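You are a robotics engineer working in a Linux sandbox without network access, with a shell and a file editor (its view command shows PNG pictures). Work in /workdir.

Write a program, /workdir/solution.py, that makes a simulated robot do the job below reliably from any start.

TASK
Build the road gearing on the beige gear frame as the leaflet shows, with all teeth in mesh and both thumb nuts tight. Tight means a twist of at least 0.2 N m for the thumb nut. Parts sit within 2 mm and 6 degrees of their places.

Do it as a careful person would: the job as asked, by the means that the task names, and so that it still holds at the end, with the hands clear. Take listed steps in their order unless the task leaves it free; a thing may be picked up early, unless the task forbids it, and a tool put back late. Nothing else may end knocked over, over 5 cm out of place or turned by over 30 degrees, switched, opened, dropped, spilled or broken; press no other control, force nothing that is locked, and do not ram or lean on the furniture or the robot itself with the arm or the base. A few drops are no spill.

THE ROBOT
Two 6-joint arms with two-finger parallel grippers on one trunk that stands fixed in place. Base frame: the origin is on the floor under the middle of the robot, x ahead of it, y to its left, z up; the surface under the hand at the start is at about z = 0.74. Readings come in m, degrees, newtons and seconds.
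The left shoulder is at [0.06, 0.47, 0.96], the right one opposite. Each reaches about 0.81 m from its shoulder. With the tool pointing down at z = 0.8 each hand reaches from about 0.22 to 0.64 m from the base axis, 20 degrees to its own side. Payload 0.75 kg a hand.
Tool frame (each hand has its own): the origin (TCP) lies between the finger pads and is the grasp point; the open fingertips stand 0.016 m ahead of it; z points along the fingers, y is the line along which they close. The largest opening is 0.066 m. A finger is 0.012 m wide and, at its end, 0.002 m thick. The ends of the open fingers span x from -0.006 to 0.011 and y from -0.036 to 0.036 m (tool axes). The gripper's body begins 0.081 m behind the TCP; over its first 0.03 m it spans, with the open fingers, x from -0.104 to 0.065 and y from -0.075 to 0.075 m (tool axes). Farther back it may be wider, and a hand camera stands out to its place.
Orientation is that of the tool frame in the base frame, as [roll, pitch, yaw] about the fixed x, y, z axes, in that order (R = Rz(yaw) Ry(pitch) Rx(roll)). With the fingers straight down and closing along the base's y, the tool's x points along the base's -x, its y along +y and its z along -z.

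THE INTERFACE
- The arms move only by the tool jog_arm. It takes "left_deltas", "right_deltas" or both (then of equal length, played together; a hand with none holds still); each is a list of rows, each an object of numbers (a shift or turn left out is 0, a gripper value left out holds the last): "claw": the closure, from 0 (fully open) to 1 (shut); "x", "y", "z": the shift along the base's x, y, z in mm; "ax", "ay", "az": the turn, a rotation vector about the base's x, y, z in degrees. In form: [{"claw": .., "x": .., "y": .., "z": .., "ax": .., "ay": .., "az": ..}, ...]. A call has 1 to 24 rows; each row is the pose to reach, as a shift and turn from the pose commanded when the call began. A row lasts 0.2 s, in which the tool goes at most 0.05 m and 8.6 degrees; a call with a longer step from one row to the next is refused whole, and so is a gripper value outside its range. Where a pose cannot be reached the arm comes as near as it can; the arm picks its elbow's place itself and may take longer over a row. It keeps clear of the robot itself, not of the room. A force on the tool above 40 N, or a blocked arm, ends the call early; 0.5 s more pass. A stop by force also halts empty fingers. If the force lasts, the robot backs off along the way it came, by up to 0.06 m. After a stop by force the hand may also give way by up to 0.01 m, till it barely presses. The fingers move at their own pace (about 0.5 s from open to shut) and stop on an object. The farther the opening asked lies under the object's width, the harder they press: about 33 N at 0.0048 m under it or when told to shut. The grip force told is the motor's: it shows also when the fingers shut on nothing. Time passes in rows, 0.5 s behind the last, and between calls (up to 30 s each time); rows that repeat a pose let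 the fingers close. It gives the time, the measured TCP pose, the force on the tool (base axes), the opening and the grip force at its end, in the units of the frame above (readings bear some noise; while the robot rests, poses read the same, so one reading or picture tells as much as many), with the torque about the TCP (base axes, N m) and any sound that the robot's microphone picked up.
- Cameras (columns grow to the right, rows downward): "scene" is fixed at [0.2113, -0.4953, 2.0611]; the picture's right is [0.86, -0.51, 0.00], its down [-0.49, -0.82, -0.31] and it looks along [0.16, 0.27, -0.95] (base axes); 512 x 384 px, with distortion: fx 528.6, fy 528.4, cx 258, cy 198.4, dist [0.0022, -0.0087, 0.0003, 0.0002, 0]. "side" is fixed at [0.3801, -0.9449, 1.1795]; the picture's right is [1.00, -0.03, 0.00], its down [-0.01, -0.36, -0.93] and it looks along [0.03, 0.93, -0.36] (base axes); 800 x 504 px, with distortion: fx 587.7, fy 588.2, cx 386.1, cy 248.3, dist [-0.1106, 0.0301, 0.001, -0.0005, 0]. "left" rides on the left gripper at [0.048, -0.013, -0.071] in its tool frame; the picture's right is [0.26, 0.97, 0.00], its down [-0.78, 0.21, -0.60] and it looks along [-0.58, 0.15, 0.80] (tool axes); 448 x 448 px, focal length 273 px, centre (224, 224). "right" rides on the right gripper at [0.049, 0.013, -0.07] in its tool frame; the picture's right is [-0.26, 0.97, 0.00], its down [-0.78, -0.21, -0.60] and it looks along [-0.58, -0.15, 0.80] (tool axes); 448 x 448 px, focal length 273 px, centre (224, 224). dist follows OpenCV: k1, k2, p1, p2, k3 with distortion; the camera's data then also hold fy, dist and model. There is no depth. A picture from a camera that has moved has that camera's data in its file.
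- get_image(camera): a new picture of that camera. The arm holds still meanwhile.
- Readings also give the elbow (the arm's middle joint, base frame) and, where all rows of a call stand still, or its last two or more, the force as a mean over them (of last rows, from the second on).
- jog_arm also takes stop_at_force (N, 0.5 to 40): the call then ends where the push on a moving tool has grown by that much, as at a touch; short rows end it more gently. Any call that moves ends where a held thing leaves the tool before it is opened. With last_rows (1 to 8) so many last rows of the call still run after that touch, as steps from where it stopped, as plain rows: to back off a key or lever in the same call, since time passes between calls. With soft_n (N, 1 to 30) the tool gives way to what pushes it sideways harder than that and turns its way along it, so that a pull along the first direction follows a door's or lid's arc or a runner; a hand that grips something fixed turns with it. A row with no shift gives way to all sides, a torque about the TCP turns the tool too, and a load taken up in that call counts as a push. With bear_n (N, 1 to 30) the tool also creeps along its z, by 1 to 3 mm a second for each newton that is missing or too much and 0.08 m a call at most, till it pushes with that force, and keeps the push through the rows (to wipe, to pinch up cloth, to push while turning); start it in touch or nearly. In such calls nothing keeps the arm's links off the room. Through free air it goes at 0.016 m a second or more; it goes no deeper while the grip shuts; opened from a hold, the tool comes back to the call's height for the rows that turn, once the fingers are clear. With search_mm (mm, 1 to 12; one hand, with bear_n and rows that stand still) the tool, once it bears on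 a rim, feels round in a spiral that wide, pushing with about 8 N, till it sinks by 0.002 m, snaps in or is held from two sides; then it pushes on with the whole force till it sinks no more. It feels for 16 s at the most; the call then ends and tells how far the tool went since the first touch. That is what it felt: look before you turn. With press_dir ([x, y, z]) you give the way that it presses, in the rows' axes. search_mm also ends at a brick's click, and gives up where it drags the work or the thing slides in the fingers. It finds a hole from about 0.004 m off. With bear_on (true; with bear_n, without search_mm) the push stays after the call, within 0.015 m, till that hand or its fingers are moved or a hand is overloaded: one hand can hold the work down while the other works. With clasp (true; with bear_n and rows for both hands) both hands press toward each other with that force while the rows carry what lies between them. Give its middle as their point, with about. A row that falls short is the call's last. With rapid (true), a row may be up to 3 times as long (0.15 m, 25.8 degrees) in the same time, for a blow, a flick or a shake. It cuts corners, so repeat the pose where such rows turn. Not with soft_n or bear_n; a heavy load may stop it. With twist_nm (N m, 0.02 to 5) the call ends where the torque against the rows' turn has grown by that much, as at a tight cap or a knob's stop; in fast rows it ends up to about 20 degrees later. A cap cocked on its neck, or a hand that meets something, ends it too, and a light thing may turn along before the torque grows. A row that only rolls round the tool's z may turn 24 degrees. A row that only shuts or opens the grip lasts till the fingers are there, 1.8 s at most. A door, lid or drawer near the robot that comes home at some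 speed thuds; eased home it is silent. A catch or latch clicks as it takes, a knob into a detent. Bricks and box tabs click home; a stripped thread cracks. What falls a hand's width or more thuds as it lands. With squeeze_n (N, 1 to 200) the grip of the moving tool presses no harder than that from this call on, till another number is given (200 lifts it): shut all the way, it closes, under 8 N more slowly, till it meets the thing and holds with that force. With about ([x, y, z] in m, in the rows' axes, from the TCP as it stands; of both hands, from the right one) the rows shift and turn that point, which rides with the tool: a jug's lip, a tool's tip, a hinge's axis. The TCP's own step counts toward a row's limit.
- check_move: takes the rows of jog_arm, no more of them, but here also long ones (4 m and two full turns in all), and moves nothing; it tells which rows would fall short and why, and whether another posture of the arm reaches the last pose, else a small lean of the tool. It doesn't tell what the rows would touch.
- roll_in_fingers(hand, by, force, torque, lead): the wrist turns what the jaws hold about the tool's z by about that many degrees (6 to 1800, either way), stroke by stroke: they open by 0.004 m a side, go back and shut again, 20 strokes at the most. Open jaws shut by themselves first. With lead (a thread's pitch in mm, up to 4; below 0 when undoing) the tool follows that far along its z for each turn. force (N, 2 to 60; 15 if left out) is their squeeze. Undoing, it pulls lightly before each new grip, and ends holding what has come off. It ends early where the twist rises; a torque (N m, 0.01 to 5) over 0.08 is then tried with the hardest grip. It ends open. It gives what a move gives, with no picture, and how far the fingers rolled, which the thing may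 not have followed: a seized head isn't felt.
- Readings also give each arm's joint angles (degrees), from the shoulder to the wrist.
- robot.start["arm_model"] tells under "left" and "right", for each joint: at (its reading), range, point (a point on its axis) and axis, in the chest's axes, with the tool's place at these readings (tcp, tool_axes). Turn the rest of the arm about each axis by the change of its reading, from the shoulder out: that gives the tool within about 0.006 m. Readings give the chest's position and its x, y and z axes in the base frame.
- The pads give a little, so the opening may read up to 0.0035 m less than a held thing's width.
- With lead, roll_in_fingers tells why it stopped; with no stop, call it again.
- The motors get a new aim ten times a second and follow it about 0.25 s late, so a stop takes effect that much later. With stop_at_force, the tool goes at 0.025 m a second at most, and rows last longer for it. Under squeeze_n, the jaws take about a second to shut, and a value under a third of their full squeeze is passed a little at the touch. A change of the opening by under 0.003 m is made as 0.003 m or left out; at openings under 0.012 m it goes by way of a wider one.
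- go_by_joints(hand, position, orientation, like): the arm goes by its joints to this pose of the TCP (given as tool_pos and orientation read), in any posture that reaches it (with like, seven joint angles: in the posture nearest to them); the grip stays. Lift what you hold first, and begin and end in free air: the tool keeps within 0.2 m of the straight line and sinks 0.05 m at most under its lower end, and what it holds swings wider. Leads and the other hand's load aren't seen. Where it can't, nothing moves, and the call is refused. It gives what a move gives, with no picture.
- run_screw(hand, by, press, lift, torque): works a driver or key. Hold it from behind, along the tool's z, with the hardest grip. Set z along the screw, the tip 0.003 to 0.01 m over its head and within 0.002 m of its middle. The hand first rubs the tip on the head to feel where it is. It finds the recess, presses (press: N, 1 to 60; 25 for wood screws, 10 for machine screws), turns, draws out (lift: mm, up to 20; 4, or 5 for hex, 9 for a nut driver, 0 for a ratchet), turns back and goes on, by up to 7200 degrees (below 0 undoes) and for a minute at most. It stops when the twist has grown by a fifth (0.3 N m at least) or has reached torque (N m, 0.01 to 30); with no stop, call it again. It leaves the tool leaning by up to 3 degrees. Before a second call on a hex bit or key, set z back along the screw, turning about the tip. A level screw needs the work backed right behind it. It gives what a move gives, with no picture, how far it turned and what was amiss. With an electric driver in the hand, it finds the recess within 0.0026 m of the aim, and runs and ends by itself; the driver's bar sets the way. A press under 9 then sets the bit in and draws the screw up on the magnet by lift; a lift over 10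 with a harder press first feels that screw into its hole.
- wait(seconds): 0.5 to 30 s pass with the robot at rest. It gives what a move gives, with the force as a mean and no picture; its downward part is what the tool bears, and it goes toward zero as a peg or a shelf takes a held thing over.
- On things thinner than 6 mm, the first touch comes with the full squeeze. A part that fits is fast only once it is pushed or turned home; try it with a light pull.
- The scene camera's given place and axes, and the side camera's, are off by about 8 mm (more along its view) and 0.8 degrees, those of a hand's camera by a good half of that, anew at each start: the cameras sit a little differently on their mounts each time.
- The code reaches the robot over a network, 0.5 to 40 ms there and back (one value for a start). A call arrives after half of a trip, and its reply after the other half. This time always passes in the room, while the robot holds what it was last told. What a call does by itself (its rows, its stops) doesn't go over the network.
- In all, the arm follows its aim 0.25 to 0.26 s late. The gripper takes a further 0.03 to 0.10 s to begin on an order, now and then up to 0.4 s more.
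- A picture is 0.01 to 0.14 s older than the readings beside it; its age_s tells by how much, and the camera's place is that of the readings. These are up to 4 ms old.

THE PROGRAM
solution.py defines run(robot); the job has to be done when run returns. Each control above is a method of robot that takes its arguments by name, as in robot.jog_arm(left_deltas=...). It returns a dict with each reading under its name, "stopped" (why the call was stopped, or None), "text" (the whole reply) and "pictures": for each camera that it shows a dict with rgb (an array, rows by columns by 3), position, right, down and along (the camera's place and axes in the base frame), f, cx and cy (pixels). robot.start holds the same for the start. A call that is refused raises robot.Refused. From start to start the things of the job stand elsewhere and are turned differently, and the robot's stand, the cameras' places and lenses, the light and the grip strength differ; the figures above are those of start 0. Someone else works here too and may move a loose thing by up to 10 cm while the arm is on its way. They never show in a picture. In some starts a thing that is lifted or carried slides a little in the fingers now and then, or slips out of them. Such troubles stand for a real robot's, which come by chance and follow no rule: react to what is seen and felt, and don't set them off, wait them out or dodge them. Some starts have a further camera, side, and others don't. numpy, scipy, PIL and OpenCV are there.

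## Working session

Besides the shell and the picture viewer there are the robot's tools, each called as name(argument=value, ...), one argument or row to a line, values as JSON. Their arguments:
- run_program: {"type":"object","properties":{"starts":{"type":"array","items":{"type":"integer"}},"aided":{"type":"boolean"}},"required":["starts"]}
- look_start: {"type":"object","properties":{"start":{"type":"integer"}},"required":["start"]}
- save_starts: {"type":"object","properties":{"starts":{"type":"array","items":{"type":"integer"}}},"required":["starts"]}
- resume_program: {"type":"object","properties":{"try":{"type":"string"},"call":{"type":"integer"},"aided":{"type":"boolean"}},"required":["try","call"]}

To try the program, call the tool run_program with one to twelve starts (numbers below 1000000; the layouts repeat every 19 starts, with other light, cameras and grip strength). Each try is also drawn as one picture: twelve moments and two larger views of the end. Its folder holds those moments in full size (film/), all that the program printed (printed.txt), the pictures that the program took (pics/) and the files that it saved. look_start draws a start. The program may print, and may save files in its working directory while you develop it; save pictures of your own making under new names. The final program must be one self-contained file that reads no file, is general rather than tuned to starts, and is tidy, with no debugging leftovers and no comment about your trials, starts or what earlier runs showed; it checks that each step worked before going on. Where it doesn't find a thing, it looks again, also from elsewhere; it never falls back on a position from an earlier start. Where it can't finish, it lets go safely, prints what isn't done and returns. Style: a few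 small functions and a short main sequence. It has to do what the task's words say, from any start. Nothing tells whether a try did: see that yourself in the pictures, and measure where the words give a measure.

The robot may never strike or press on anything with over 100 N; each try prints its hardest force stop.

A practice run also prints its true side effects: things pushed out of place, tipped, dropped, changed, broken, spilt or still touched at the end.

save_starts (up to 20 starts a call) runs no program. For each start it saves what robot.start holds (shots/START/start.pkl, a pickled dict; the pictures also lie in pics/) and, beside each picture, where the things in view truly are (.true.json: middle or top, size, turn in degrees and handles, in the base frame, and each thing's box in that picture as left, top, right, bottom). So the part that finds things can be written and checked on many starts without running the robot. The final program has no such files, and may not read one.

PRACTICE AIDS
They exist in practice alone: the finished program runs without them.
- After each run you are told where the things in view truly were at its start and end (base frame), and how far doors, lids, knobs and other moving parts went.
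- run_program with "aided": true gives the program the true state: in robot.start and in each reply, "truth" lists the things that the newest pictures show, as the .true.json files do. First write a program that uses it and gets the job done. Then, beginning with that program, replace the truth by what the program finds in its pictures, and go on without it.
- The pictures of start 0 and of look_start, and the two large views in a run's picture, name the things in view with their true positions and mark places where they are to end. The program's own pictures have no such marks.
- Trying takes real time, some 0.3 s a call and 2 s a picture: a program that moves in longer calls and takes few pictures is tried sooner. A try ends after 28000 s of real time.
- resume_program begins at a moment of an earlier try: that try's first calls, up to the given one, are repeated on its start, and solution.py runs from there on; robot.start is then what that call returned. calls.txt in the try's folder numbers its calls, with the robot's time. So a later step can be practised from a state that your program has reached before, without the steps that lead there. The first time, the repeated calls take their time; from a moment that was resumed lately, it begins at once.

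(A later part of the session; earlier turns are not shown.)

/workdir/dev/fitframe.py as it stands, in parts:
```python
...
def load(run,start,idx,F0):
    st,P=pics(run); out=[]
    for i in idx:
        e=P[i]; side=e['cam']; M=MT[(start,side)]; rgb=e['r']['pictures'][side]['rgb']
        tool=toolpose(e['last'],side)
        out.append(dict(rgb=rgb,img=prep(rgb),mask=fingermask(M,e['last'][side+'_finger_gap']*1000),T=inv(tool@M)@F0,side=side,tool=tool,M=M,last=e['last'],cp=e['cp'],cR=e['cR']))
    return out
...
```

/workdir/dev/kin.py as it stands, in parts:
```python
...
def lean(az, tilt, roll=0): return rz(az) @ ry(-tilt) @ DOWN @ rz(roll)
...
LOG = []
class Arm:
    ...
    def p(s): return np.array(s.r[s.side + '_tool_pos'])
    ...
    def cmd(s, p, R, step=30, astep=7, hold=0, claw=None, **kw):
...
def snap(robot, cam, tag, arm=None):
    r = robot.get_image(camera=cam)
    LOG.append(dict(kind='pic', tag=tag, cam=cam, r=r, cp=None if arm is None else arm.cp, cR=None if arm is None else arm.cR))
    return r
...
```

```bash
cd /workdir; cat dev/kerr2.py; cat dev/ortho.py; cat dev/show.py; ls runs/004_start4 runs/003_start4; python -c "
import pickle
s=pickle.load(open('shots/0/start.pkl','rb'))
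print(s.keys()); print(s['text']); print(s['arm_model'])
"; cat shots/0/pics/*scene*.true.json | head -c 3000
```

```text
import sys,json; sys.path.insert(0,'dev')
from fitall import *
from kin import Chain, lg
from scipy.optimize import least_squares
np.set_printoptions(linewidth=200,suppress=True)
G,items=pickle.load(open('dev/all3.pkl','rb'))
st=pickle.load(open('shots/4/start.pkl','rb'))
def axes(ch,q):
    R=np.eye(3);t=np.zeros(3);A=[];P=[]
    for i in range(6):
        A.append(R@ch.ax[i]);P.append(R@ch.pt[i]+t)
        Ri=rv(ch.ax[i]*(q[i]-ch.q0[i]));t=t+R@(ch.pt[i]-Ri@ch.pt[i]);R=R@Ri
    return np.array(A),np.array(P),R@ch.p0+t,R@ch.R0
def grav(ch,q):
    A,P,p,R=axes(ch,q)
    ms=[(0.8,(P[1]+2*P[2])/3,1),(0.32,(P[2]+P[3])/2,2),(0.41,(P[3]+P[4])/2,3),(0.115,(P[4]+P[5])/2,4),(0.6,p+R@[-0.005,0,-0.11],5)]
    return np.array([sum(m*A[i]@np.cross(c-P[i],[0,0,-9.81]) for m,c,l in ms if l>=i) for i in range(6)])
for side in ('right','left'):
    ch=Chain(st,side); its=[it for it in items if it['side']==side and np.linalg.eigvalsh(it['H'])[0]>0.5]
    for it in its:
        q=np.radians(np.array(it['last'][side+'_joint angles'])[[0,1,3,4,5,6]]); t=it['tool']; it['q']=ch.ik(t[:3,3]/1000,t[:3,:3],q); it['tau']=grav(ch,it['q'])
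    for name,mask in (('off',[1,0,0,0]),('off+mount',[1,0,1,0]),('off+sag',[1,1,0,0]),('off+sag+mount',[1,1,1,0]),('all',[1,1,1,1])):
        def err(v):
            v=v.reshape(4,6)*np.array(mask)[:,None]; out=[]
            for it in its:
                p,R=ch.fk(it['q']+np.radians(v[0]+v[1]*it['tau']))
                C=pose(None,[0,0,900])@twist(v[3]*[1,1,1,.01,.01,.01])@pose(None,[0,0,-900])@pose(R,p*1000)@it['M']@twist(v[2]*[1,1,1,.01,.01,.01])
                out.append(untwist(inv(it['M']@it['T']@C@inv(it['M']))))
            return np.array(out)*[1,1,1,57.3,57.3,57.3]
        s=least_squares(lambda v:np.r_[(err(v)/[.4,.4,.4,.15,.15,.15]).ravel(),v/5],np.zeros(24),loss='soft_l1')
        e=err(s.x); print(side,name,len(its),'rms',e.std(0).round(2)); print('   ',s.x.round(2))
        if name=='off+sag+mount': print(e.round(1)[:40].T)
import pickle,json,cv2,numpy as np
def proj(c,P):
    P=np.asarray(P,float)-c['position']
    x=P@c['right'];y=P@c['down'];z=P@c['along']
    x=x/z;y=y/z
    if 'dist' in c:
        k1,k2,p1,p2,k3=c['dist'];r2=x*x+y*y;g=1+k1*r2+k2*r2*r2+k3*r2**3
        x,y=x*g+2*p1*x*y+p2*(r2+2*x*x),y*g+p1*(r2+2*y*y)+2*p2*x*y
    return np.stack([c['f']*x+c['cx'],c.get('fy',c['f'])*y+c['cy']],-1)
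def ortho(c,z,x0=0.2,x1=0.8,y0=-0.5,y1=0.5,res=0.002):
    X,Y=np.meshgrid(np.arange(x1,x0,-res),np.arange(y1,y0,-res),indexing='ij')
    uv=proj(c,np.stack([X,Y,np.full_like(X,z)],-1)).astype(np.float32)
    return cv2.remap(c['rgb'],uv[...,0]-.5,uv[...,1]-.5,cv2.INTER_LINEAR)
def mont(L,n):
    L=list(L)
    while len(L)%n: L.append(np.zeros_like(L[0]))
    return np.vstack([np.hstack(L[i:i+n]) for i in range(0,len(L),n)])
if __name__=='__main__':
    S=[]
    for s in range(19):
        d=pickle.load(open(f'shots/{s}/start.pkl','rb'))
        o=ortho(d['pictures']['scene'],0.76).copy()
        for sy in (0.47,-0.47):
            c=(int((0.5-sy)/0.002),int((0.8-0.06)/0.002))
            for r,col in ((0.6,(255,0,0)),(0.66,(0,255,0)),(0.72,(0,0,255))):
                cv2.circle(o,c,int(r/0.002),col,1)
        cv2.putText(o,str(s),(5,20),0,0.7,(255,255,0),2)
        S.append(o)
    cv2.imwrite('v/a.png',mont(S,4)[...,::-1])
import sys,pickle,cv2,numpy as np
sys.path.insert(0,'dev')
from ortho import mont
run=sys.argv[1]; sc=float(sys.argv[2]); n=int(sys.argv[3]); sel=sys.argv[4:]
st,L=pickle.load(open(f'runs/{run}/log.pkl','rb'))
P=[e for e in L if e['kind']=='pic']
out=[]
idx=[]
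for s in sel:
    if '-' in s: a,b=s.split('-'); idx+=range(int(a),int(b)+1)
    else: idx.append(int(s))
for i in idx:
    e=P[i]; im=e['r']['pictures'][e['cam']]['rgb']
    if e['cam'] in('left','right'): im=im[::-1,::-1]
    im=cv2.resize(im,None,fx=sc,fy=sc,interpolation=cv2.INTER_CUBIC)
    cv2.putText(im,f"{i} {e['tag']}",(5,20),0,0.6,(255,0,255),2)
    out.append(im)
cv2.imwrite('v/a.png',mont(out,n)[...,::-1])
runs/003_start4:
calls.txt
film
film.png
log.pkl
pics
printed.txt
solution.py

runs/004_start4:
calls.txt
film
film.png
log.pkl
pics
printed.txt
solution.py
dict_keys(['stopped', 'text', 'clock', 'left_tool_pos', 'left_orientation', 'left_contact_force', 'left_torque', 'left_finger_gap', 'left_gripper_force', 'left_joint angles', 'left_elbow', 'right_tool_pos', 'right_orientation', 'right_contact_force', 'right_torque', 'right_finger_gap', 'right_gripper_force', 'right_joint angles', 'right_elbow', 'chest position', 'chest axes', 'pictures', 'arm_model'])
clock: 0.0
left_tool_pos: [0.2887, 0.0065, 1.0379]
left_orientation: [178.8, -0.6, 179.7]
left_contact_force: [0.0, -0.9, 0.6]
left_torque: [0.01, -0.01, 0.01]
left_finger_gap: 0.066
left_gripper_force: 0.0
left_joint angles: [63.8, 38.3, 0.0, 36.4, 0.1, 106.7, 63.4]
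left_elbow: [0.1631, 0.2612, 1.1578]
right_tool_pos: [0.3338, -0.2522, 1.0788]
right_orientation: [-179.3, -0.9, -179.9]
right_contact_force: [0.0, -0.6, -0.8]
right_torque: [-0.03, -0.02, 0.01]
right_finger_gap: 0.066
right_gripper_force: 0.1
right_joint angles: [38.5, -1.0, 0.0, 87.7, 0.0, 94.5, 38.4]
right_elbow: [0.103, -0.4362, 1.261]
chest position: [0.0, 0.0001, 0.9599]
chest axes: [[1.0, 0.0004, 0.0], [-0.0004, 1.0, 0.0], [0.0, 0.0, 1.0]]
{'left': {'at': [63.75, 38.31, 0.0, 36.39, 0.05, 106.7, 63.44], 'range': [[-175.0, 175.0], [-104.0, 70.0], [0.0, 0.0], [2.0, 178.0], [-175.0, 175.0], [-105.0, 126.0], [-175.0, 175.0]], 'point': [[0.06, 0.47, -0.0481], [0.06, 0.47, 0.0], [0.06, 0.47, 0.0], [0.1629, 0.2613, 0.1985], [0.2482, 0.0883, 0.2513], [0.2909, 0.0018, 0.2776], [0.2897, 0.004, 0.1729]], 'axis': [[0.0, 0.0, -1.0], [0.8969, 0.4423, 0.0], [0.0, 0.0, 0.0], [0.8969, 0.4423, 0.0], [-0.4266, 0.8651, -0.2639], [0.897, 0.4421, -0.0009], [0.0116, -0.0216, 0.9997]], 'slides': [False, False, False, False, False, False, False], 'tcp': [0.2887, 0.0061, 0.078], 'tool_axes': [[-0.9999, 0.0048, 0.011], [0.005, 0.9998, 0.0215], [-0.0108, 0.0216, -0.9997]]}, 'right': {'at': [38.47, -1.0, 0.0, 87.66, 0.03, 94.51, 38.36], 'range': [[-175.0, 175.0], [-104.0, 70.0], [0.0, 0.0], [2.0, 178.0], [-175.0, 175.0], [-105.0, 126.0], [-175.0, 175.0]], 'point': [[0.06, -0.47, -0.048], [0.06, -0.47, 0.0], [0.06, -0.47, 0.0], [0.1025, -0.4362, 0.301], [0.2588, -0.312, 0.3127], [0.337, -0.2499, 0.3185], [0.3353, -0.2512, 0.2138]], 'axis': [[0.0, 0.0, 1.0], [-0.6221, 0.7829, 0.0], [0.0, 0.0, 0.0], [-0.6221, 0.7829, 0.0], [0.7816, 0.621, 0.0583], [-0.6221, 0.7829, 0.0005], [-0.0163, -0.0124, -0.9998]], 'slides': [False, False, False, False, False, False, False], 'tcp': [0.3338, -0.2524, 0.1188],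 'tool_axes': [[-0.9999, -0.001, 0.0155], [-0.0012, 0.9999, -0.0123], [-0.0155, -0.0124, -0.9998]]}}
{"time_s": 0.0, "things": [{"name": "crank pinion", "centre": [0.449, -0.031, 0.759], "size": [0.04, 0.039, 0.038], "yaw": -155.0, "tilt": 0, "foot_top_z": [0.74, 0.778], "box": [236, 157, 251, 173]}, {"name": "idler gear", "centre": [0.514, 0.079, 0.759], "size": [0.055, 0.055, 0.038], "yaw": -172.0, "tilt": 0, "foot_top_z": [0.74, 0.778], "box": [233, 112, 254, 132]}, {"name": "double gear", "centre": [0.394, 0.151, 0.759], "size": [0.075, 0.075, 0.038], "yaw": 166.0, "tilt": 0, "foot_top_z": [0.74, 0.778], "box": [180, 109, 205, 135]}, {"name": "shaft spacer", "centre": [0.5, -0.332, 0.747], "size": [0.022, 0.022, 0.014], "yaw": 101.0, "tilt": 0, "foot_top_z": [0.74, 0.754], "box": [318, 246, 328, 256]}, {"name": "final wheel", "centre": [0.401, -0.364, 0.752], "size": [0.09, 0.09, 0.024], "yaw": -38.0, "tilt": 0, "foot_top_z": [0.74, 0.764], "box": [278, 264, 315, 302]}, {"name": "bridge bar", "centre": [0.364, -0.158, 0.762], "size": [0.185, 0.022, 0.008], "yaw": -82.0, "tilt": 0, "foot_top_z": [0.758, 0.766]}, {"name": "thumb nut", "centre": [0.644, -0.405, 0.747], "size": [0.027, 0.027, 0.013], "yaw": -86.0, "tilt": 0, "foot_top_z": [0.74, 0.753], "box": [381, 241, 392, 252]}, {"name": "thumb nut", "centre": [0.455, -0.244, 0.747], "size": [0.027, 0.027, 0.013], "yaw": 88.0, "tilt": 0, "foot_top_z": [0.74, 0.753], "box": [284, 225, 295, 236]}, {"name": "bar rest", "centre": [0.364, -0.158, 0.749], "size": [0.15, 0.045, 0.018], "yaw": -82.0, "tilt": 0, "foot_top_z": [0.74, 0.758], "box": [240, 218, 258, 249]}]}
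```

```bash
cd /workdir; python dev/ortho.py; cp v/a.png v/layouts.png; python dev/show.py 004_start4 1 4 0-11; python - <<'E'
import json
for s in range(19):
    t=json.load(open(f'shots/{s}/pics/000_scene.true.json'))['things']
    print(s,' '.join(f"{x['name'].split()[-1][:4] if x['name'][0] not in 'id' else x['name'][:4]}({x['centre'][0]*1000:.0f},{x['centre'][1]*1000:.0f})" for x in t))
E
```

```text
0 pini(449,-31) idle(514,79) doub(394,151) spac(500,-332) whee(401,-364) bar(364,-158) nut(644,-405) nut(455,-244) rest(364,-158)
1 pini(418,134) idle(578,190) doub(475,236) spac(369,-35) whee(348,-197) bar(306,65) nut(368,255) nut(543,-220) rest(306,65)
2 pini(431,231) idle(548,197) doub(358,127) spac(443,-120) whee(345,-258) bar(320,-32) nut(444,-268) nut(463,68) rest(320,-32) leaf(726,-95)
3 pini(362,307) idle(526,163) doub(466,302) spac(414,-228) whee(514,-260) bar(284,-154) nut(399,198) nut(367,108) rest(284,-154) spin(527,528) leaf(734,-60)
4 pini(425,-17) idle(347,102) doub(365,298) spac(372,-178) whee(289,-264) bar(292,-88) nut(543,241) nut(401,-243) rest(292,-88)
5 pini(418,-114) idle(359,71) doub(397,189) spac(466,-308) whee(340,-351) bar(305,-160) nut(437,-2) nut(459,-350) rest(305,-160)
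6 pini(348,162) idle(408,345) doub(456,194) spac(341,-237) whee(455,-37) bar(332,19) nut(394,-208) nut(534,-187) rest(332,19)
7 pini(456,9) idle(518,242) doub(316,262) spac(576,-233) whee(343,-210) bar(340,42) nut(482,-174) nut(378,-89) rest(340,42)
8 pini(375,147) idle(362,257) doub(375,-66) spac(498,-234) whee(306,-254) bar(291,-85) nut(405,-149) nut(352,35) rest(291,-85) leaf(708,34)
9 pini(497,-210) idle(506,279) doub(308,362) spac(402,-40) whee(318,-209) bar(297,22) nut(285,224) nut(607,-265) rest(297,22)
10 pini(652,240) idle(508,324) doub(402,210) spac(467,15) whee(400,-234) bar(301,-77) nut(384,35) nut(416,-62) rest(301,-77)
11 pini(342,96) idle(414,-114) doub(393,250) spac(400,-188) whee(296,-259) bar(284,-51) nut(422,48) nut(503,-240) rest(284,-51)
12 pini(408,189) idle(543,282) doub(439,280) spac(563,-190) whee(381,-212) bar(359,26) nut(307,270) nut(660,88) rest(359,26) rest(576,575) oile(696,560)
13 pini(445,21) idle(466,293) doub(340,233) spac(449,136) whee(457,-203) bar(337,-46) nut(609,182) nut(518,200) rest(337,-46)
14 pini(569,160) idle(479,11) doub(426,290) spac(381,-271) whee(433,-113) bar(320,-113) nut(318,144) nut(456,-197) rest(320,-113)
15 pini(427,35) idle(526,193) doub(344,200) spac(384,-30) whee(383,-267) bar(292,-1) nut(565,-277) nut(423,-88) rest(292,-1) leaf(742,-45)
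16 pini(409,-8) idle(443,-108) doub(345,119) spac(377,-312) whee(360,-407) bar(304,-192) nut(485,44) nut(424,-180) rest(304,-192) spin(577,378)
17 pini(470,103) idle(476,183) doub(365,246) spac(426,-72) whee(390,-216) bar(306,55) nut(614,218) nut(492,-166) rest(306,55) spin(577,578)
18 pini(551,215) idle(509,312) doub(377,242) spac(644,-184) whee(337,-229) bar(327,55) nut(410,-25) nut(455,93) rest(327,55)
```

View /workdir/v/layouts.png

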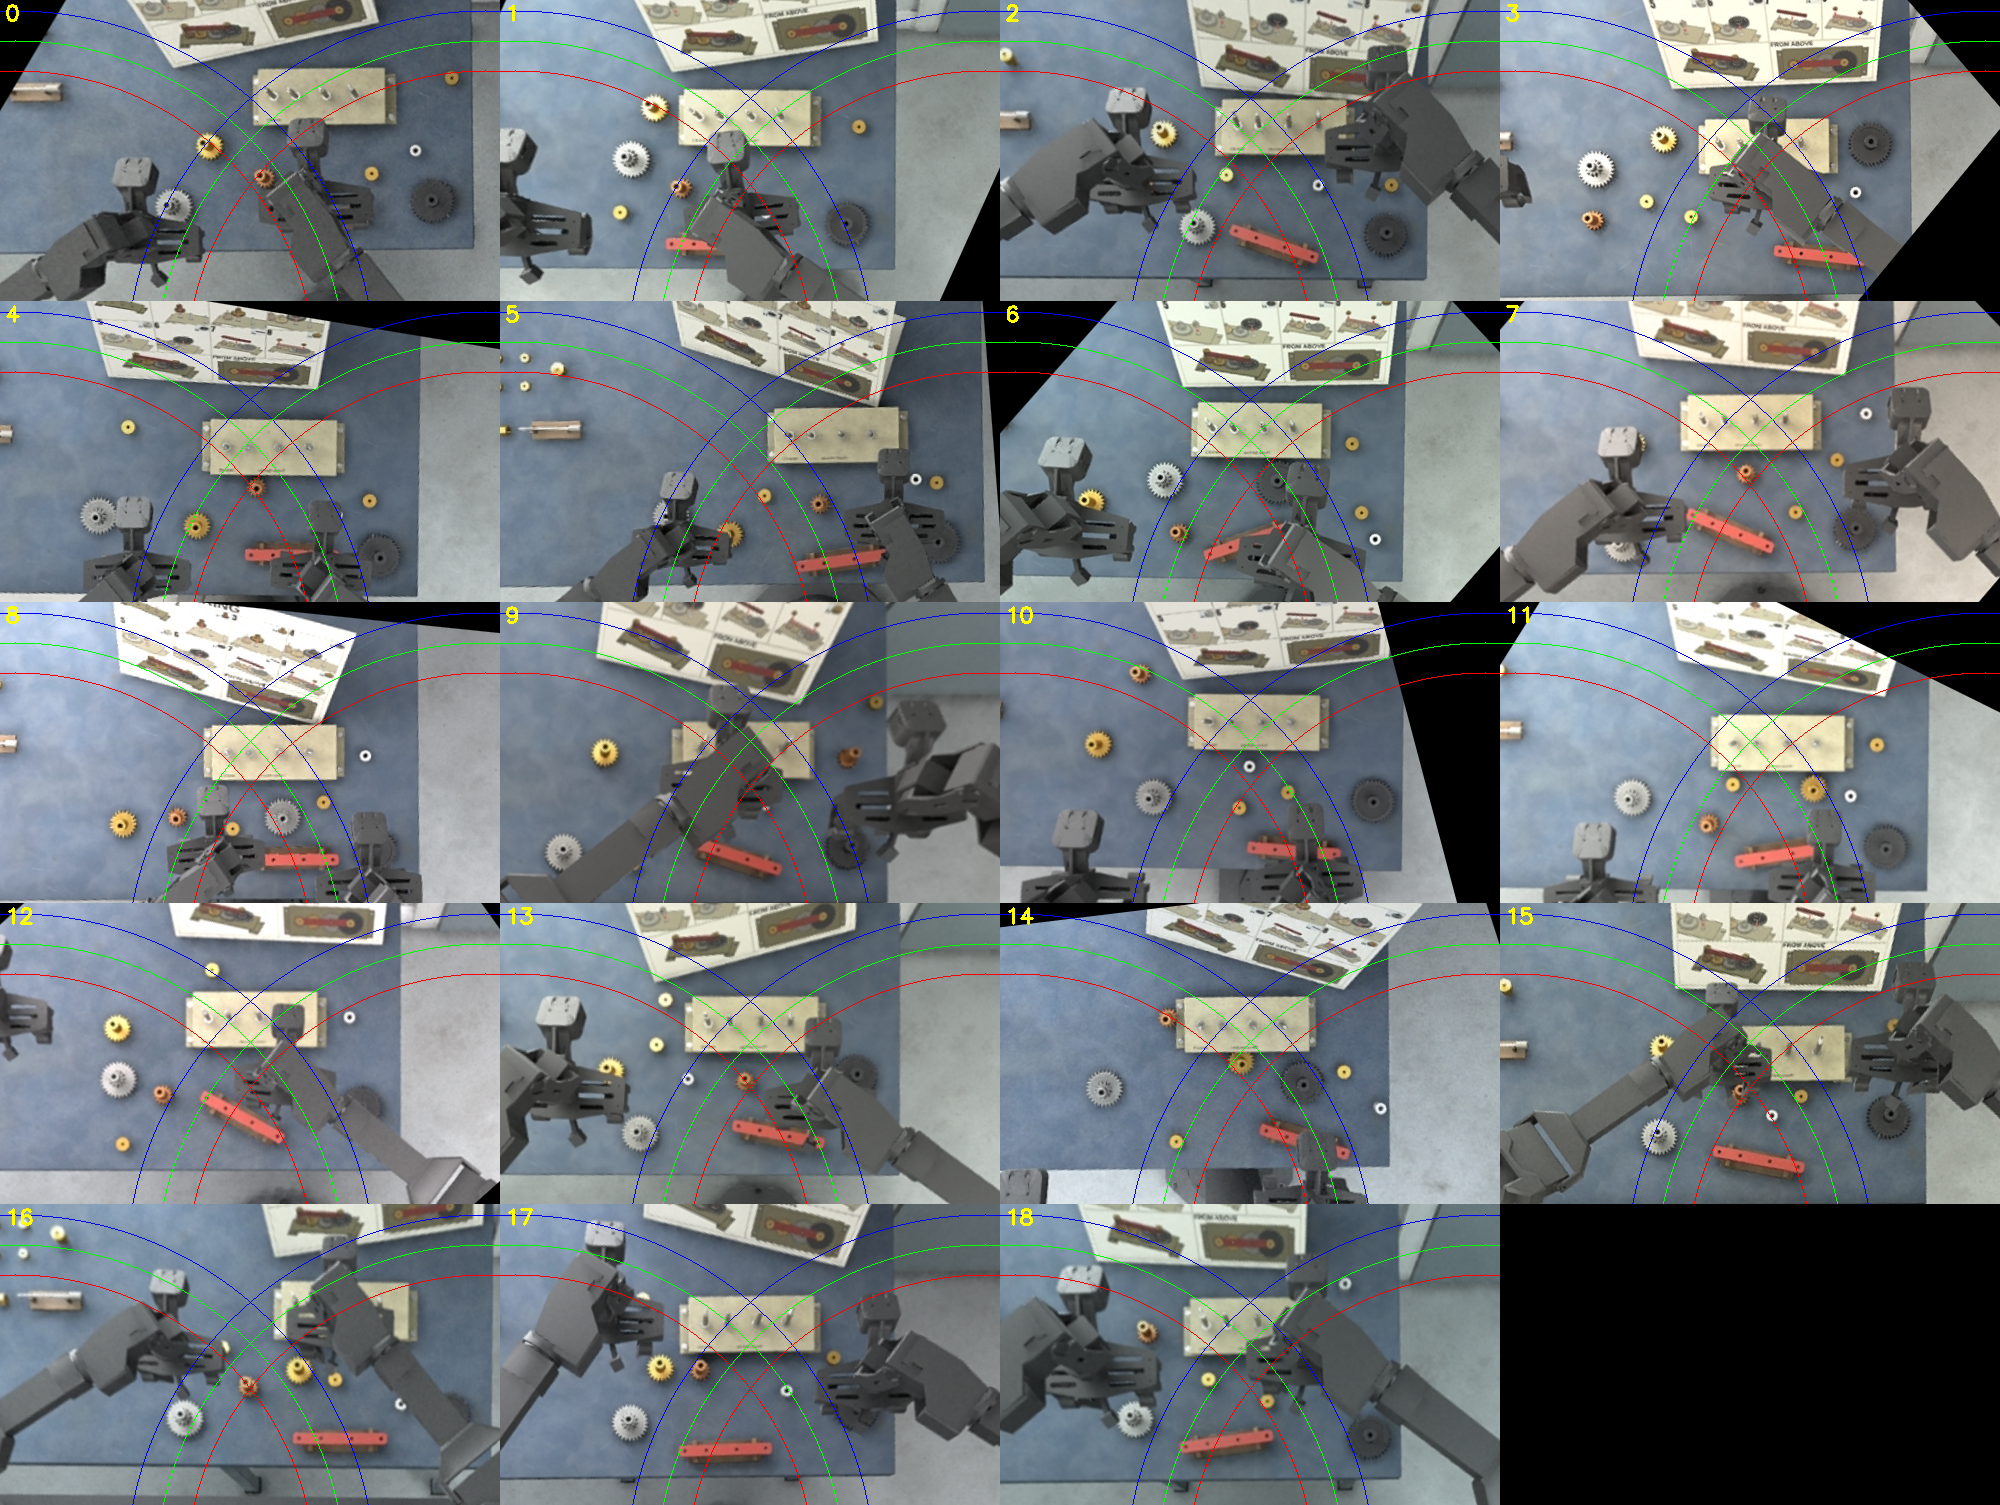

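View /workdir/v/a.png

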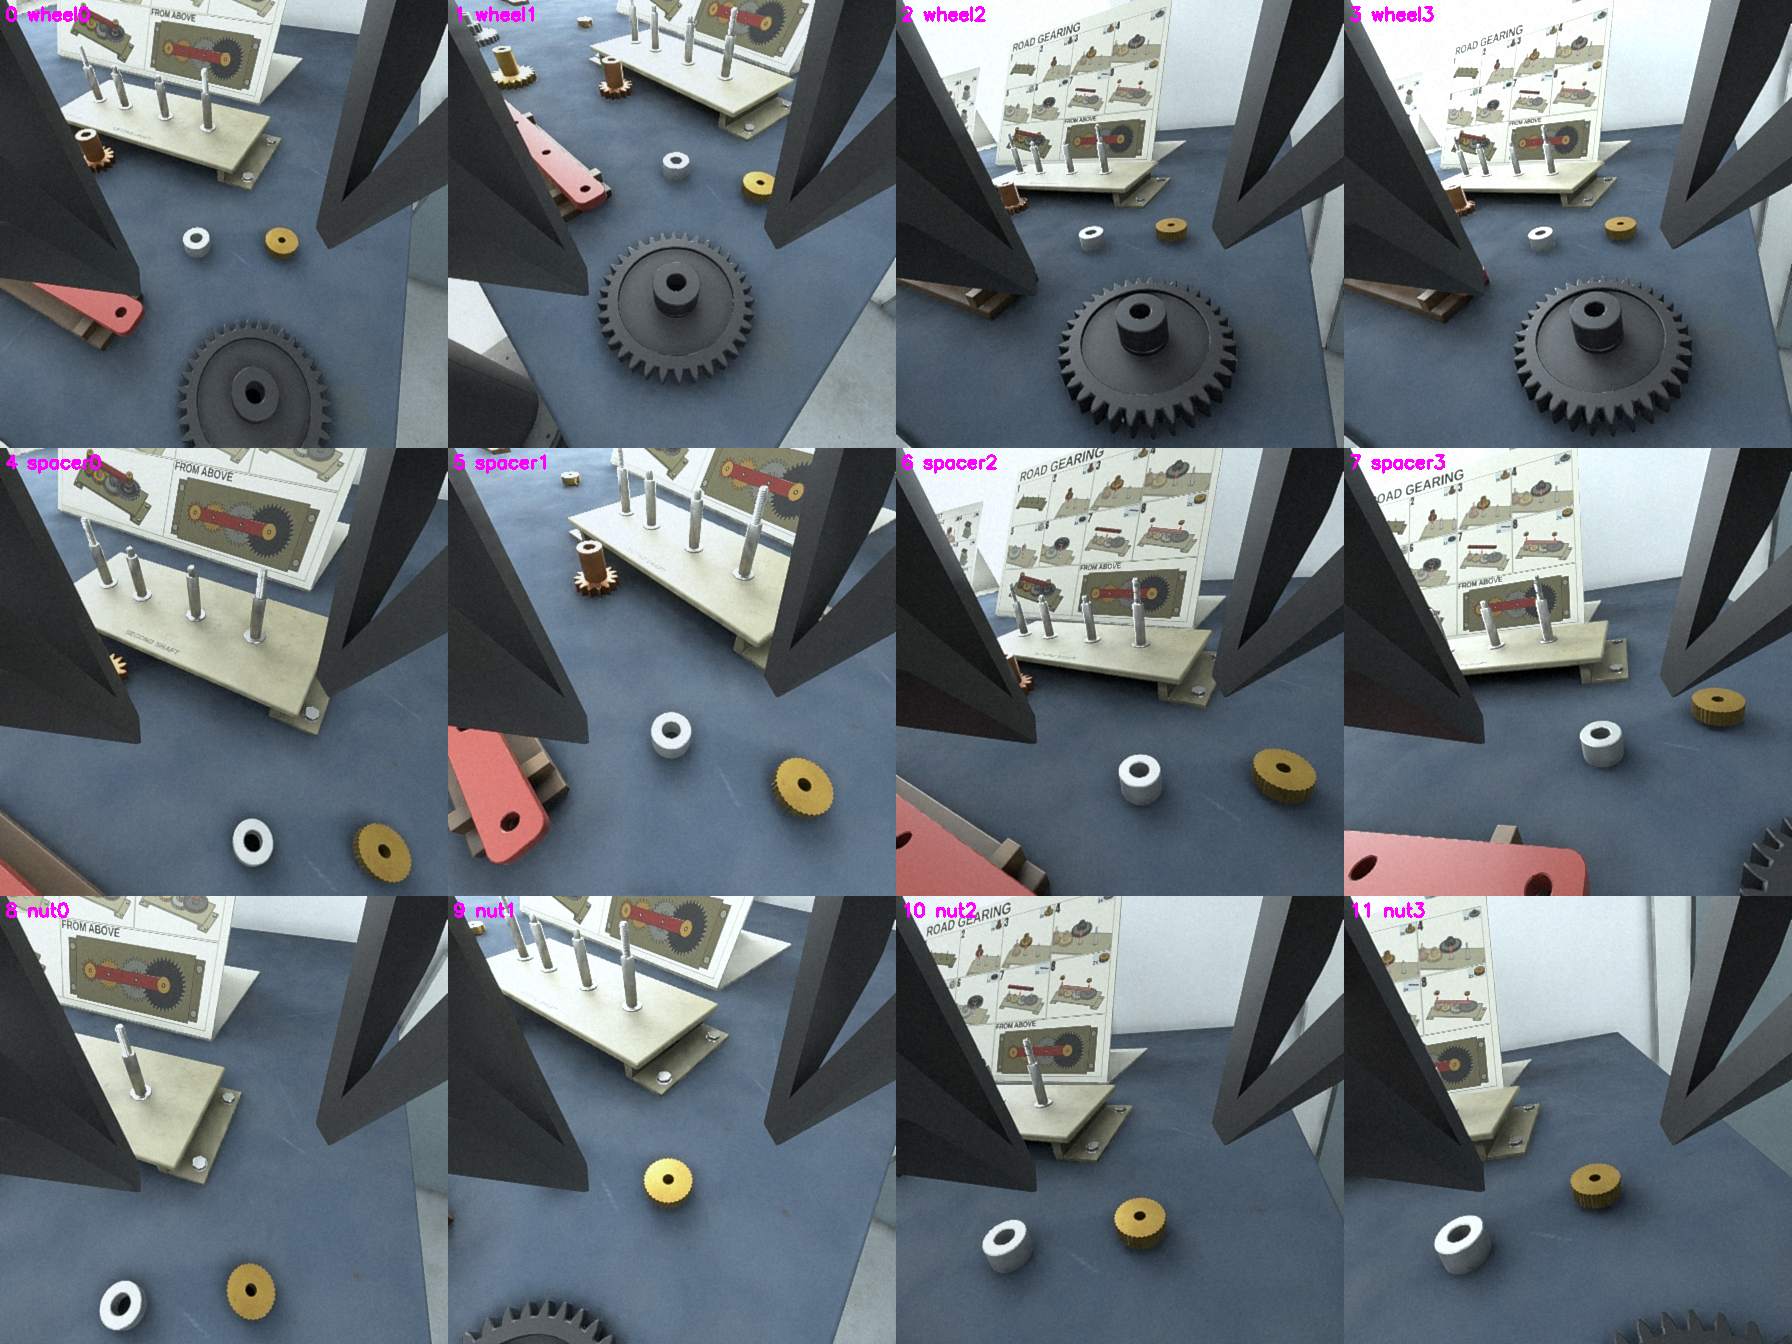

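```bash
cd /workdir; python - <<'E'
import pickle,numpy as np
for s in range(19):
    d=pickle.load(open(f'shots/{s}/start.pkl','rb')); p=d['pictures']['scene']
    print(s,np.round(p['position'],2),np.round(p['along'],2),round(p['f']),p.get('dist'),'side' in d['pictures'],d['left_tool_pos'],d['right_tool_pos'],d['chest position'],d['arm_model']['left']['point'][1])
print({k:v for k,v in d['pictures']['left'].items() if k!='rgb'})
print({k:v for k,v in d['pictures']['scene'].items() if k!='rgb'})
E
python - <<'E'
import pickle,numpy as np
st,L=pickle.load(open('/workdir/runs/004_start4/log.pkl','rb'))
print([e for e in L if e['kind']=='move'][3]['r'])
E
```

```text
0 [ 0.21 -0.5   2.06] [ 0.16  0.27 -0.95] 529 [ 0.0022 -0.0087  0.0003  0.0002  0.    ] True [0.2887, 0.0065, 1.0379] [0.3338, -0.2522, 1.0788] [0.0, 0.0001, 0.9599] [0.06, 0.47, 0.0]
1 [ 0.31 -0.24  1.74] [ 0.11  0.24 -0.96] 398 [ 0.0022 -0.0087  0.0003  0.0002  0.    ] True [0.3094, 0.172, 1.0595] [0.3417, -0.083, 0.9855] [-0.0, -0.0002, 0.9599] [0.06, 0.47, 0.0]
2 [ 0.11 -0.12  1.69] [ 0.26  0.14 -0.96] 377 [ 0.0022 -0.0087  0.0003  0.0002  0.    ] True [0.3306, 0.126, 0.9867] [0.3643, -0.2038, 1.0197] [-0.0001, -0.0001, 0.9598] [0.06, 0.47, 0.0]
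3 [ 0.21 -0.15  1.76] [ 0.2   0.24 -0.95] 469 [ 0.0022 -0.0087  0.0003  0.0002  0.    ] True [0.3468, 0.2869, 1.0836] [0.3435, -0.0778, 1.0131] [0.0, 0.0001, 0.9602] [0.06, 0.47, 0.0]
4 [ 0.54 -0.03  2.12] [-0.16  0.03 -0.99] 529 [ 0.0022 -0.0087  0.0003  0.0002  0.    ] True [0.3236, 0.143, 1.0514] [0.3311, -0.1211, 1.0069] [-0.0, 0.0001, 0.96] [0.06, 0.47, 0.0]
5 [ 0.41 -0.31  2.13] [-0.02  0.2  -0.98] 529 [ 0.0022 -0.0087  0.0003  0.0002  0.    ] True [0.3483, 0.0555, 0.9849] [0.3777, -0.2725, 1.0093] [-0.0, 0.0, 0.96] [0.06, 0.47, 0.0]
6 [ 0.26 -0.15  1.76] [ 0.11  0.13 -0.99] 444 [ 0.0022 -0.0087  0.0003  0.0002  0.    ] True [0.3073, 0.1758, 1.0536] [0.2688, -0.1049, 1.0773] [-0.0001, 0.0, 0.9602] [0.06, 0.47, 0.0]
7 [ 0.24 -0.04  1.78] [ 0.09  0.1  -0.99] 374 [ 0.0022 -0.0087  0.0003  0.0002  0.    ] True [0.3209, 0.1497, 1.0222] [0.3591, -0.213, 1.0411] [-0.0002, -0.0, 0.9601] [0.06, 0.47, 0.0]
8 [ 0.53 -0.03  2.11] [-0.15  0.02 -0.99] 529 [ 0.0022 -0.0087  0.0003  0.0002  0.    ] True [0.3494, 0.0496, 0.9848] [0.3088, -0.1733, 1.0613] [-0.0, 0.0, 0.9599] [0.06, 0.47, 0.0]
9 [0.09 0.32 1.78] [ 0.24 -0.26 -0.94] 400 [ 0.0022 -0.0087  0.0003  0.0002  0.    ] True [0.3161, 0.1592, 1.0405] [0.2812, -0.0639, 1.0714] [0.0002, 0.0002, 0.9599] [0.06, 0.47, 0.0]
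10 [ 0.53 -0.14  1.75] [-0.05  0.2  -0.98] 451 [ 0.0022 -0.0087  0.0003  0.0002  0.    ] True [0.3159, 0.1595, 1.0436] [0.3328, -0.118, 0.9867] [0.0001, -0.0002, 0.96] [0.06, 0.47, 0.0]
11 [ 0.57 -0.16  2.07] [-0.19  0.09 -0.98] 529 [ 0.0022 -0.0087  0.0003  0.0002  0.    ] True [0.3116, 0.1679, 1.0886] [0.3254, -0.1385, 1.049] [-0.0001, -0.0001, 0.9599] [0.06, 0.47, 0.0]
12 [ 0.15 -0.16  2.12] [ 0.17  0.15 -0.98] 529 [ 0.0022 -0.0087  0.0003  0.0002  0.    ] True [0.4519, 0.3459, 1.0158] [0.3428, -0.0806, 1.0255] [0.0001, 0.0002, 0.96] [0.06, 0.47, 0.0]
13 [ 0.24 -0.01  1.76] [ 0.18 -0.02 -0.98] 372 [ 0.0022 -0.0087  0.0003  0.0002  0.    ] True [0.3481, 0.2323, 1.045] [0.3397, -0.0917, 0.9861] [0.0001, -0.0, 0.9598] [0.06, 0.47, 0.0]
14 [0.68 0.09 1.72] [-0.3  -0.04 -0.95] 403 [ 0.0022 -0.0087  0.0003  0.0002  0.    ] True [0.3596, 0.2832, 1.1086] [0.347, -0.0557, 0.9847] [-0.0002, -0.0001, 0.96] [0.06, 0.47, 0.0]
15 [-0.06  0.07  2.03] [ 0.33 -0.11 -0.94] 529 [ 0.0022 -0.0087  0.0003  0.0002  0.    ] True [0.3452, 0.0737, 0.9855] [0.3048, -0.1795, 1.1062] [-0.0002, 0.0001, 0.96] [0.06, 0.47, 0.0]
16 [-0.03 -0.29  2.08] [ 0.37  0.12 -0.92] 529 [ 0.0022 -0.0087  0.0003  0.0002  0.    ] True [0.3496, 0.0432, 0.9846] [0.356, -0.219, 1.0541] [-0.0, -0.0, 0.96] [0.06, 0.47, 0.0]
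17 [0.13 0.14 1.75] [ 0.26 -0.12 -0.96] 380 [ 0.0022 -0.0087  0.0003  0.0002  0.    ] True [0.4137, 0.2432, 1.0146] [0.3307, -0.1217, 0.9866] [-0.0002, 0.0001, 0.9599] [0.06, 0.47, 0.0]
18 [ 0.1  -0.1   1.73] [ 0.26  0.17 -0.95] 349 [ 0.0022 -0.0087  0.0003  0.0002  0.    ] True [0.3181, 0.1548, 1.0568] [0.3355, -0.1072, 1.0441] [-0.0, -0.0, 0.9601] [0.06, 0.47, 0.0]
{'position': array([0.2706, 0.1419, 1.1271]), 'right': array([-0.253 ,  0.9673,  0.0204]), 'down': array([0.7841, 0.1926, 0.59  ]), 'along': array([ 0.5668,  0.1652, -0.8072]), 'f': 272.6, 'cx': 224.0, 'cy': 224.0, 'age_s': 0.013}
{'position': array([ 0.1028, -0.099 ,  1.7337]), 'right': array([ 0.5466, -0.8374,  0.    ]), 'down': array([-0.7964, -0.5198, -0.3091]), 'along': array([ 0.2589,  0.169 , -0.951 ]), 'f': 349.0, 'cx': 258.0, 'cy': 198.4, 'fy': 348.9, 'dist': array([ 0.0022, -0.0087,  0.0003,  0.0002,  0.    ]), 'model': 'radial', 'age_s': 0.055}
{'stopped': None, 'text': "clock: 5.9\nleft_tool_pos: [0.3002, 0.3504, 1.0024]\nleft_orientation: [-179.2, -0.3, 160.2]\nleft_contact_force: [2.3, -1.0, 0.7]\nleft_torque: [-0.01, 0.01, 0.04]\nleft_finger_gap: 0.0661\nleft_gripper_force: 0.0\nleft_joint angles: [25.9, -15.8, 0.0, 117.9, 0.9, 78.2, 5.8]\nleft_elbow: [0.038, 0.481, 1.265]\nright_tool_pos: [0.2782, -0.2801, 0.8348]\nright_orientation: [178.6, -0.3, -118.3]\nright_contact_force: [3.3, 2.2, -1.6]\nright_torque: [0.03, 0.04, -0.06]\nright_finger_gap: 0.0661\nright_gripper_force: 0.1\nright_joint angles: [40.3, 5.2, 0.0, 131.6, 1.6, 44.0, -22.7]\nright_elbow: [0.1262, -0.4139, 1.2532]\nright joints allow a turn about the tool's z of: [200.0, -150.0]\nchest position: [-0.0, 0.0001, 0.96]\nchest axes: [[1.0, 0.0, 0.0], [0.0, 1.0, 0.0], [0.0, 0.0, 1.0]]", 'clock': 5.9, 'left_tool_pos': [0.3002, 0.3504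, 1.0024], 'left_orientation': [-179.2, -0.3, 160.2], 'left_contact_force': [2.3, -1.0, 0.7], 'left_torque': [-0.01, 0.01, 0.04], 'left_finger_gap': 0.0661, 'left_gripper_force': 0.0, 'left_joint angles': [25.9, -15.8, 0.0, 117.9, 0.9, 78.2, 5.8], 'left_elbow': [0.038, 0.481, 1.265], 'right_tool_pos': [0.2782, -0.2801, 0.8348], 'right_orientation': [178.6, -0.3, -118.3], 'right_contact_force': [3.3, 2.2, -1.6], 'right_torque': [0.03, 0.04, -0.06], 'right_finger_gap': 0.0661, 'right_gripper_force': 0.1, 'right_joint angles': [40.3, 5.2, 0.0, 131.6, 1.6, 44.0, -22.7], 'right_elbow': [0.1262, -0.4139, 1.2532], "right joints allow a turn about the tool's z of": [200.0, -150.0], 'chest position': [-0.0, 0.0001, 0.96], 'chest axes': [[1.0, 0.0, 0.0], [0.0, 1.0, 0.0], [0.0, 0.0, 1.0]], 'truth': [{'name': 'crank pinion', 'centre': [0.425, -0.017, 0.759], 'size': [0.04, 0.039, 0.038], 'yaw': 91.0, 'tilt': 0, 'foot_top_z': [0.74, 0.778]}, {'name': 'idler gear', 'centre': [0.347, 0.102, 0.759], 'size': [0.055, 0.055, 0.038], 'yaw': 176.0, 'tilt': 0, 'foot_top_z': [0.74, 0.778]}, {'name': 'double gear', 'centre': [0.365, 0.298, 0.759], 'size': [0.075, 0.075, 0.038], 'yaw': -175.0, 'tilt': 0, 'foot_top_z': [0.74, 0.778]}, {'name': 'shaft spacer', 'centre': [0.372, -0.178, 0.747], 'size': [0.022, 0.022, 0.014], 'yaw': 156.0, 'tilt': 0, 'foot_top_z': [0.74, 0.754]}, {'name': 'final wheel', 'centre': [0.289, -0.264, 0.752], 'size': [0.09, 0.09, 0.024], 'yaw': 80.0, 'tilt': 0, 'foot_top_z': [0.74, 0.764]}, {'name': 'bridge bar', 'centre': [0.292, -0.088, 0.762], 'size': [0.185, 0.022, 0.008], 'yaw': -90.0, 'tilt': 0, 'foot_top_z': [0.758, 0.766]}, {'name': 'thumb nut', 'centre': [0.543, 0.241, 0.747], 'size': [0.027, 0.027, 0.013], 'yaw': -71.0, 'tilt': 0, 'foot_top_z': [0.74, 0.753]}, {'name':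 'thumb nut', 'centre': [0.401, -0.243, 0.747], 'size': [0.027, 0.027, 0.013], 'yaw': 180.0, 'tilt': 0, 'foot_top_z': [0.74, 0.753]}, {'name': 'bar rest', 'centre': [0.292, -0.088, 0.749], 'size': [0.15, 0.045, 0.018], 'yaw': -90.0, 'tilt': 0, 'foot_top_z': [0.74, 0.758]}, {'name': 'valve spindle', 'centre': [0.527, 0.528, 0.765], 'size': [0.128, 0.015, 0.015], 'yaw': -90.0, 'tilt': 15, 'foot_top_z': [0.756, 0.774]}, {'name': 'spindle rest', 'centre': [0.526, 0.525, 0.753], 'size': [0.1, 0.035, 0.027], 'yaw': -90.0, 'tilt': 0, 'foot_top_z': [0.74, 0.767]}]}
```

```bash
mkdir -p /workdir/src && cd /workdir && cat > dev/collect1.py <<'E'

def run(robot):
    arms = {s: Arm(robot, s) for s in ('left', 'right')}
    for s, k in (('left', 1), ('right', -1)):
        a = arms[s]
        az = 40 * k
        p = np.array([0.06 + 0.25 * np.cos(np.radians(az)), 0.47 * k + 0.25 * np.sin(np.radians(az)), 1.03])
        a.cmd(np.array([0.31, 0.47 * k, 1.03]), lean(0, 0), step=45, astep=8)
        a.cmd(p, lean(az, 0), step=45, astep=8)
    snap(robot, 'scene', 'scene')
    pickle.dump((None, LOG), open('log.pkl', 'wb'))
E
cat dev/kin.py dev/collect1.py > solution.py
```

```text
(no output)
```

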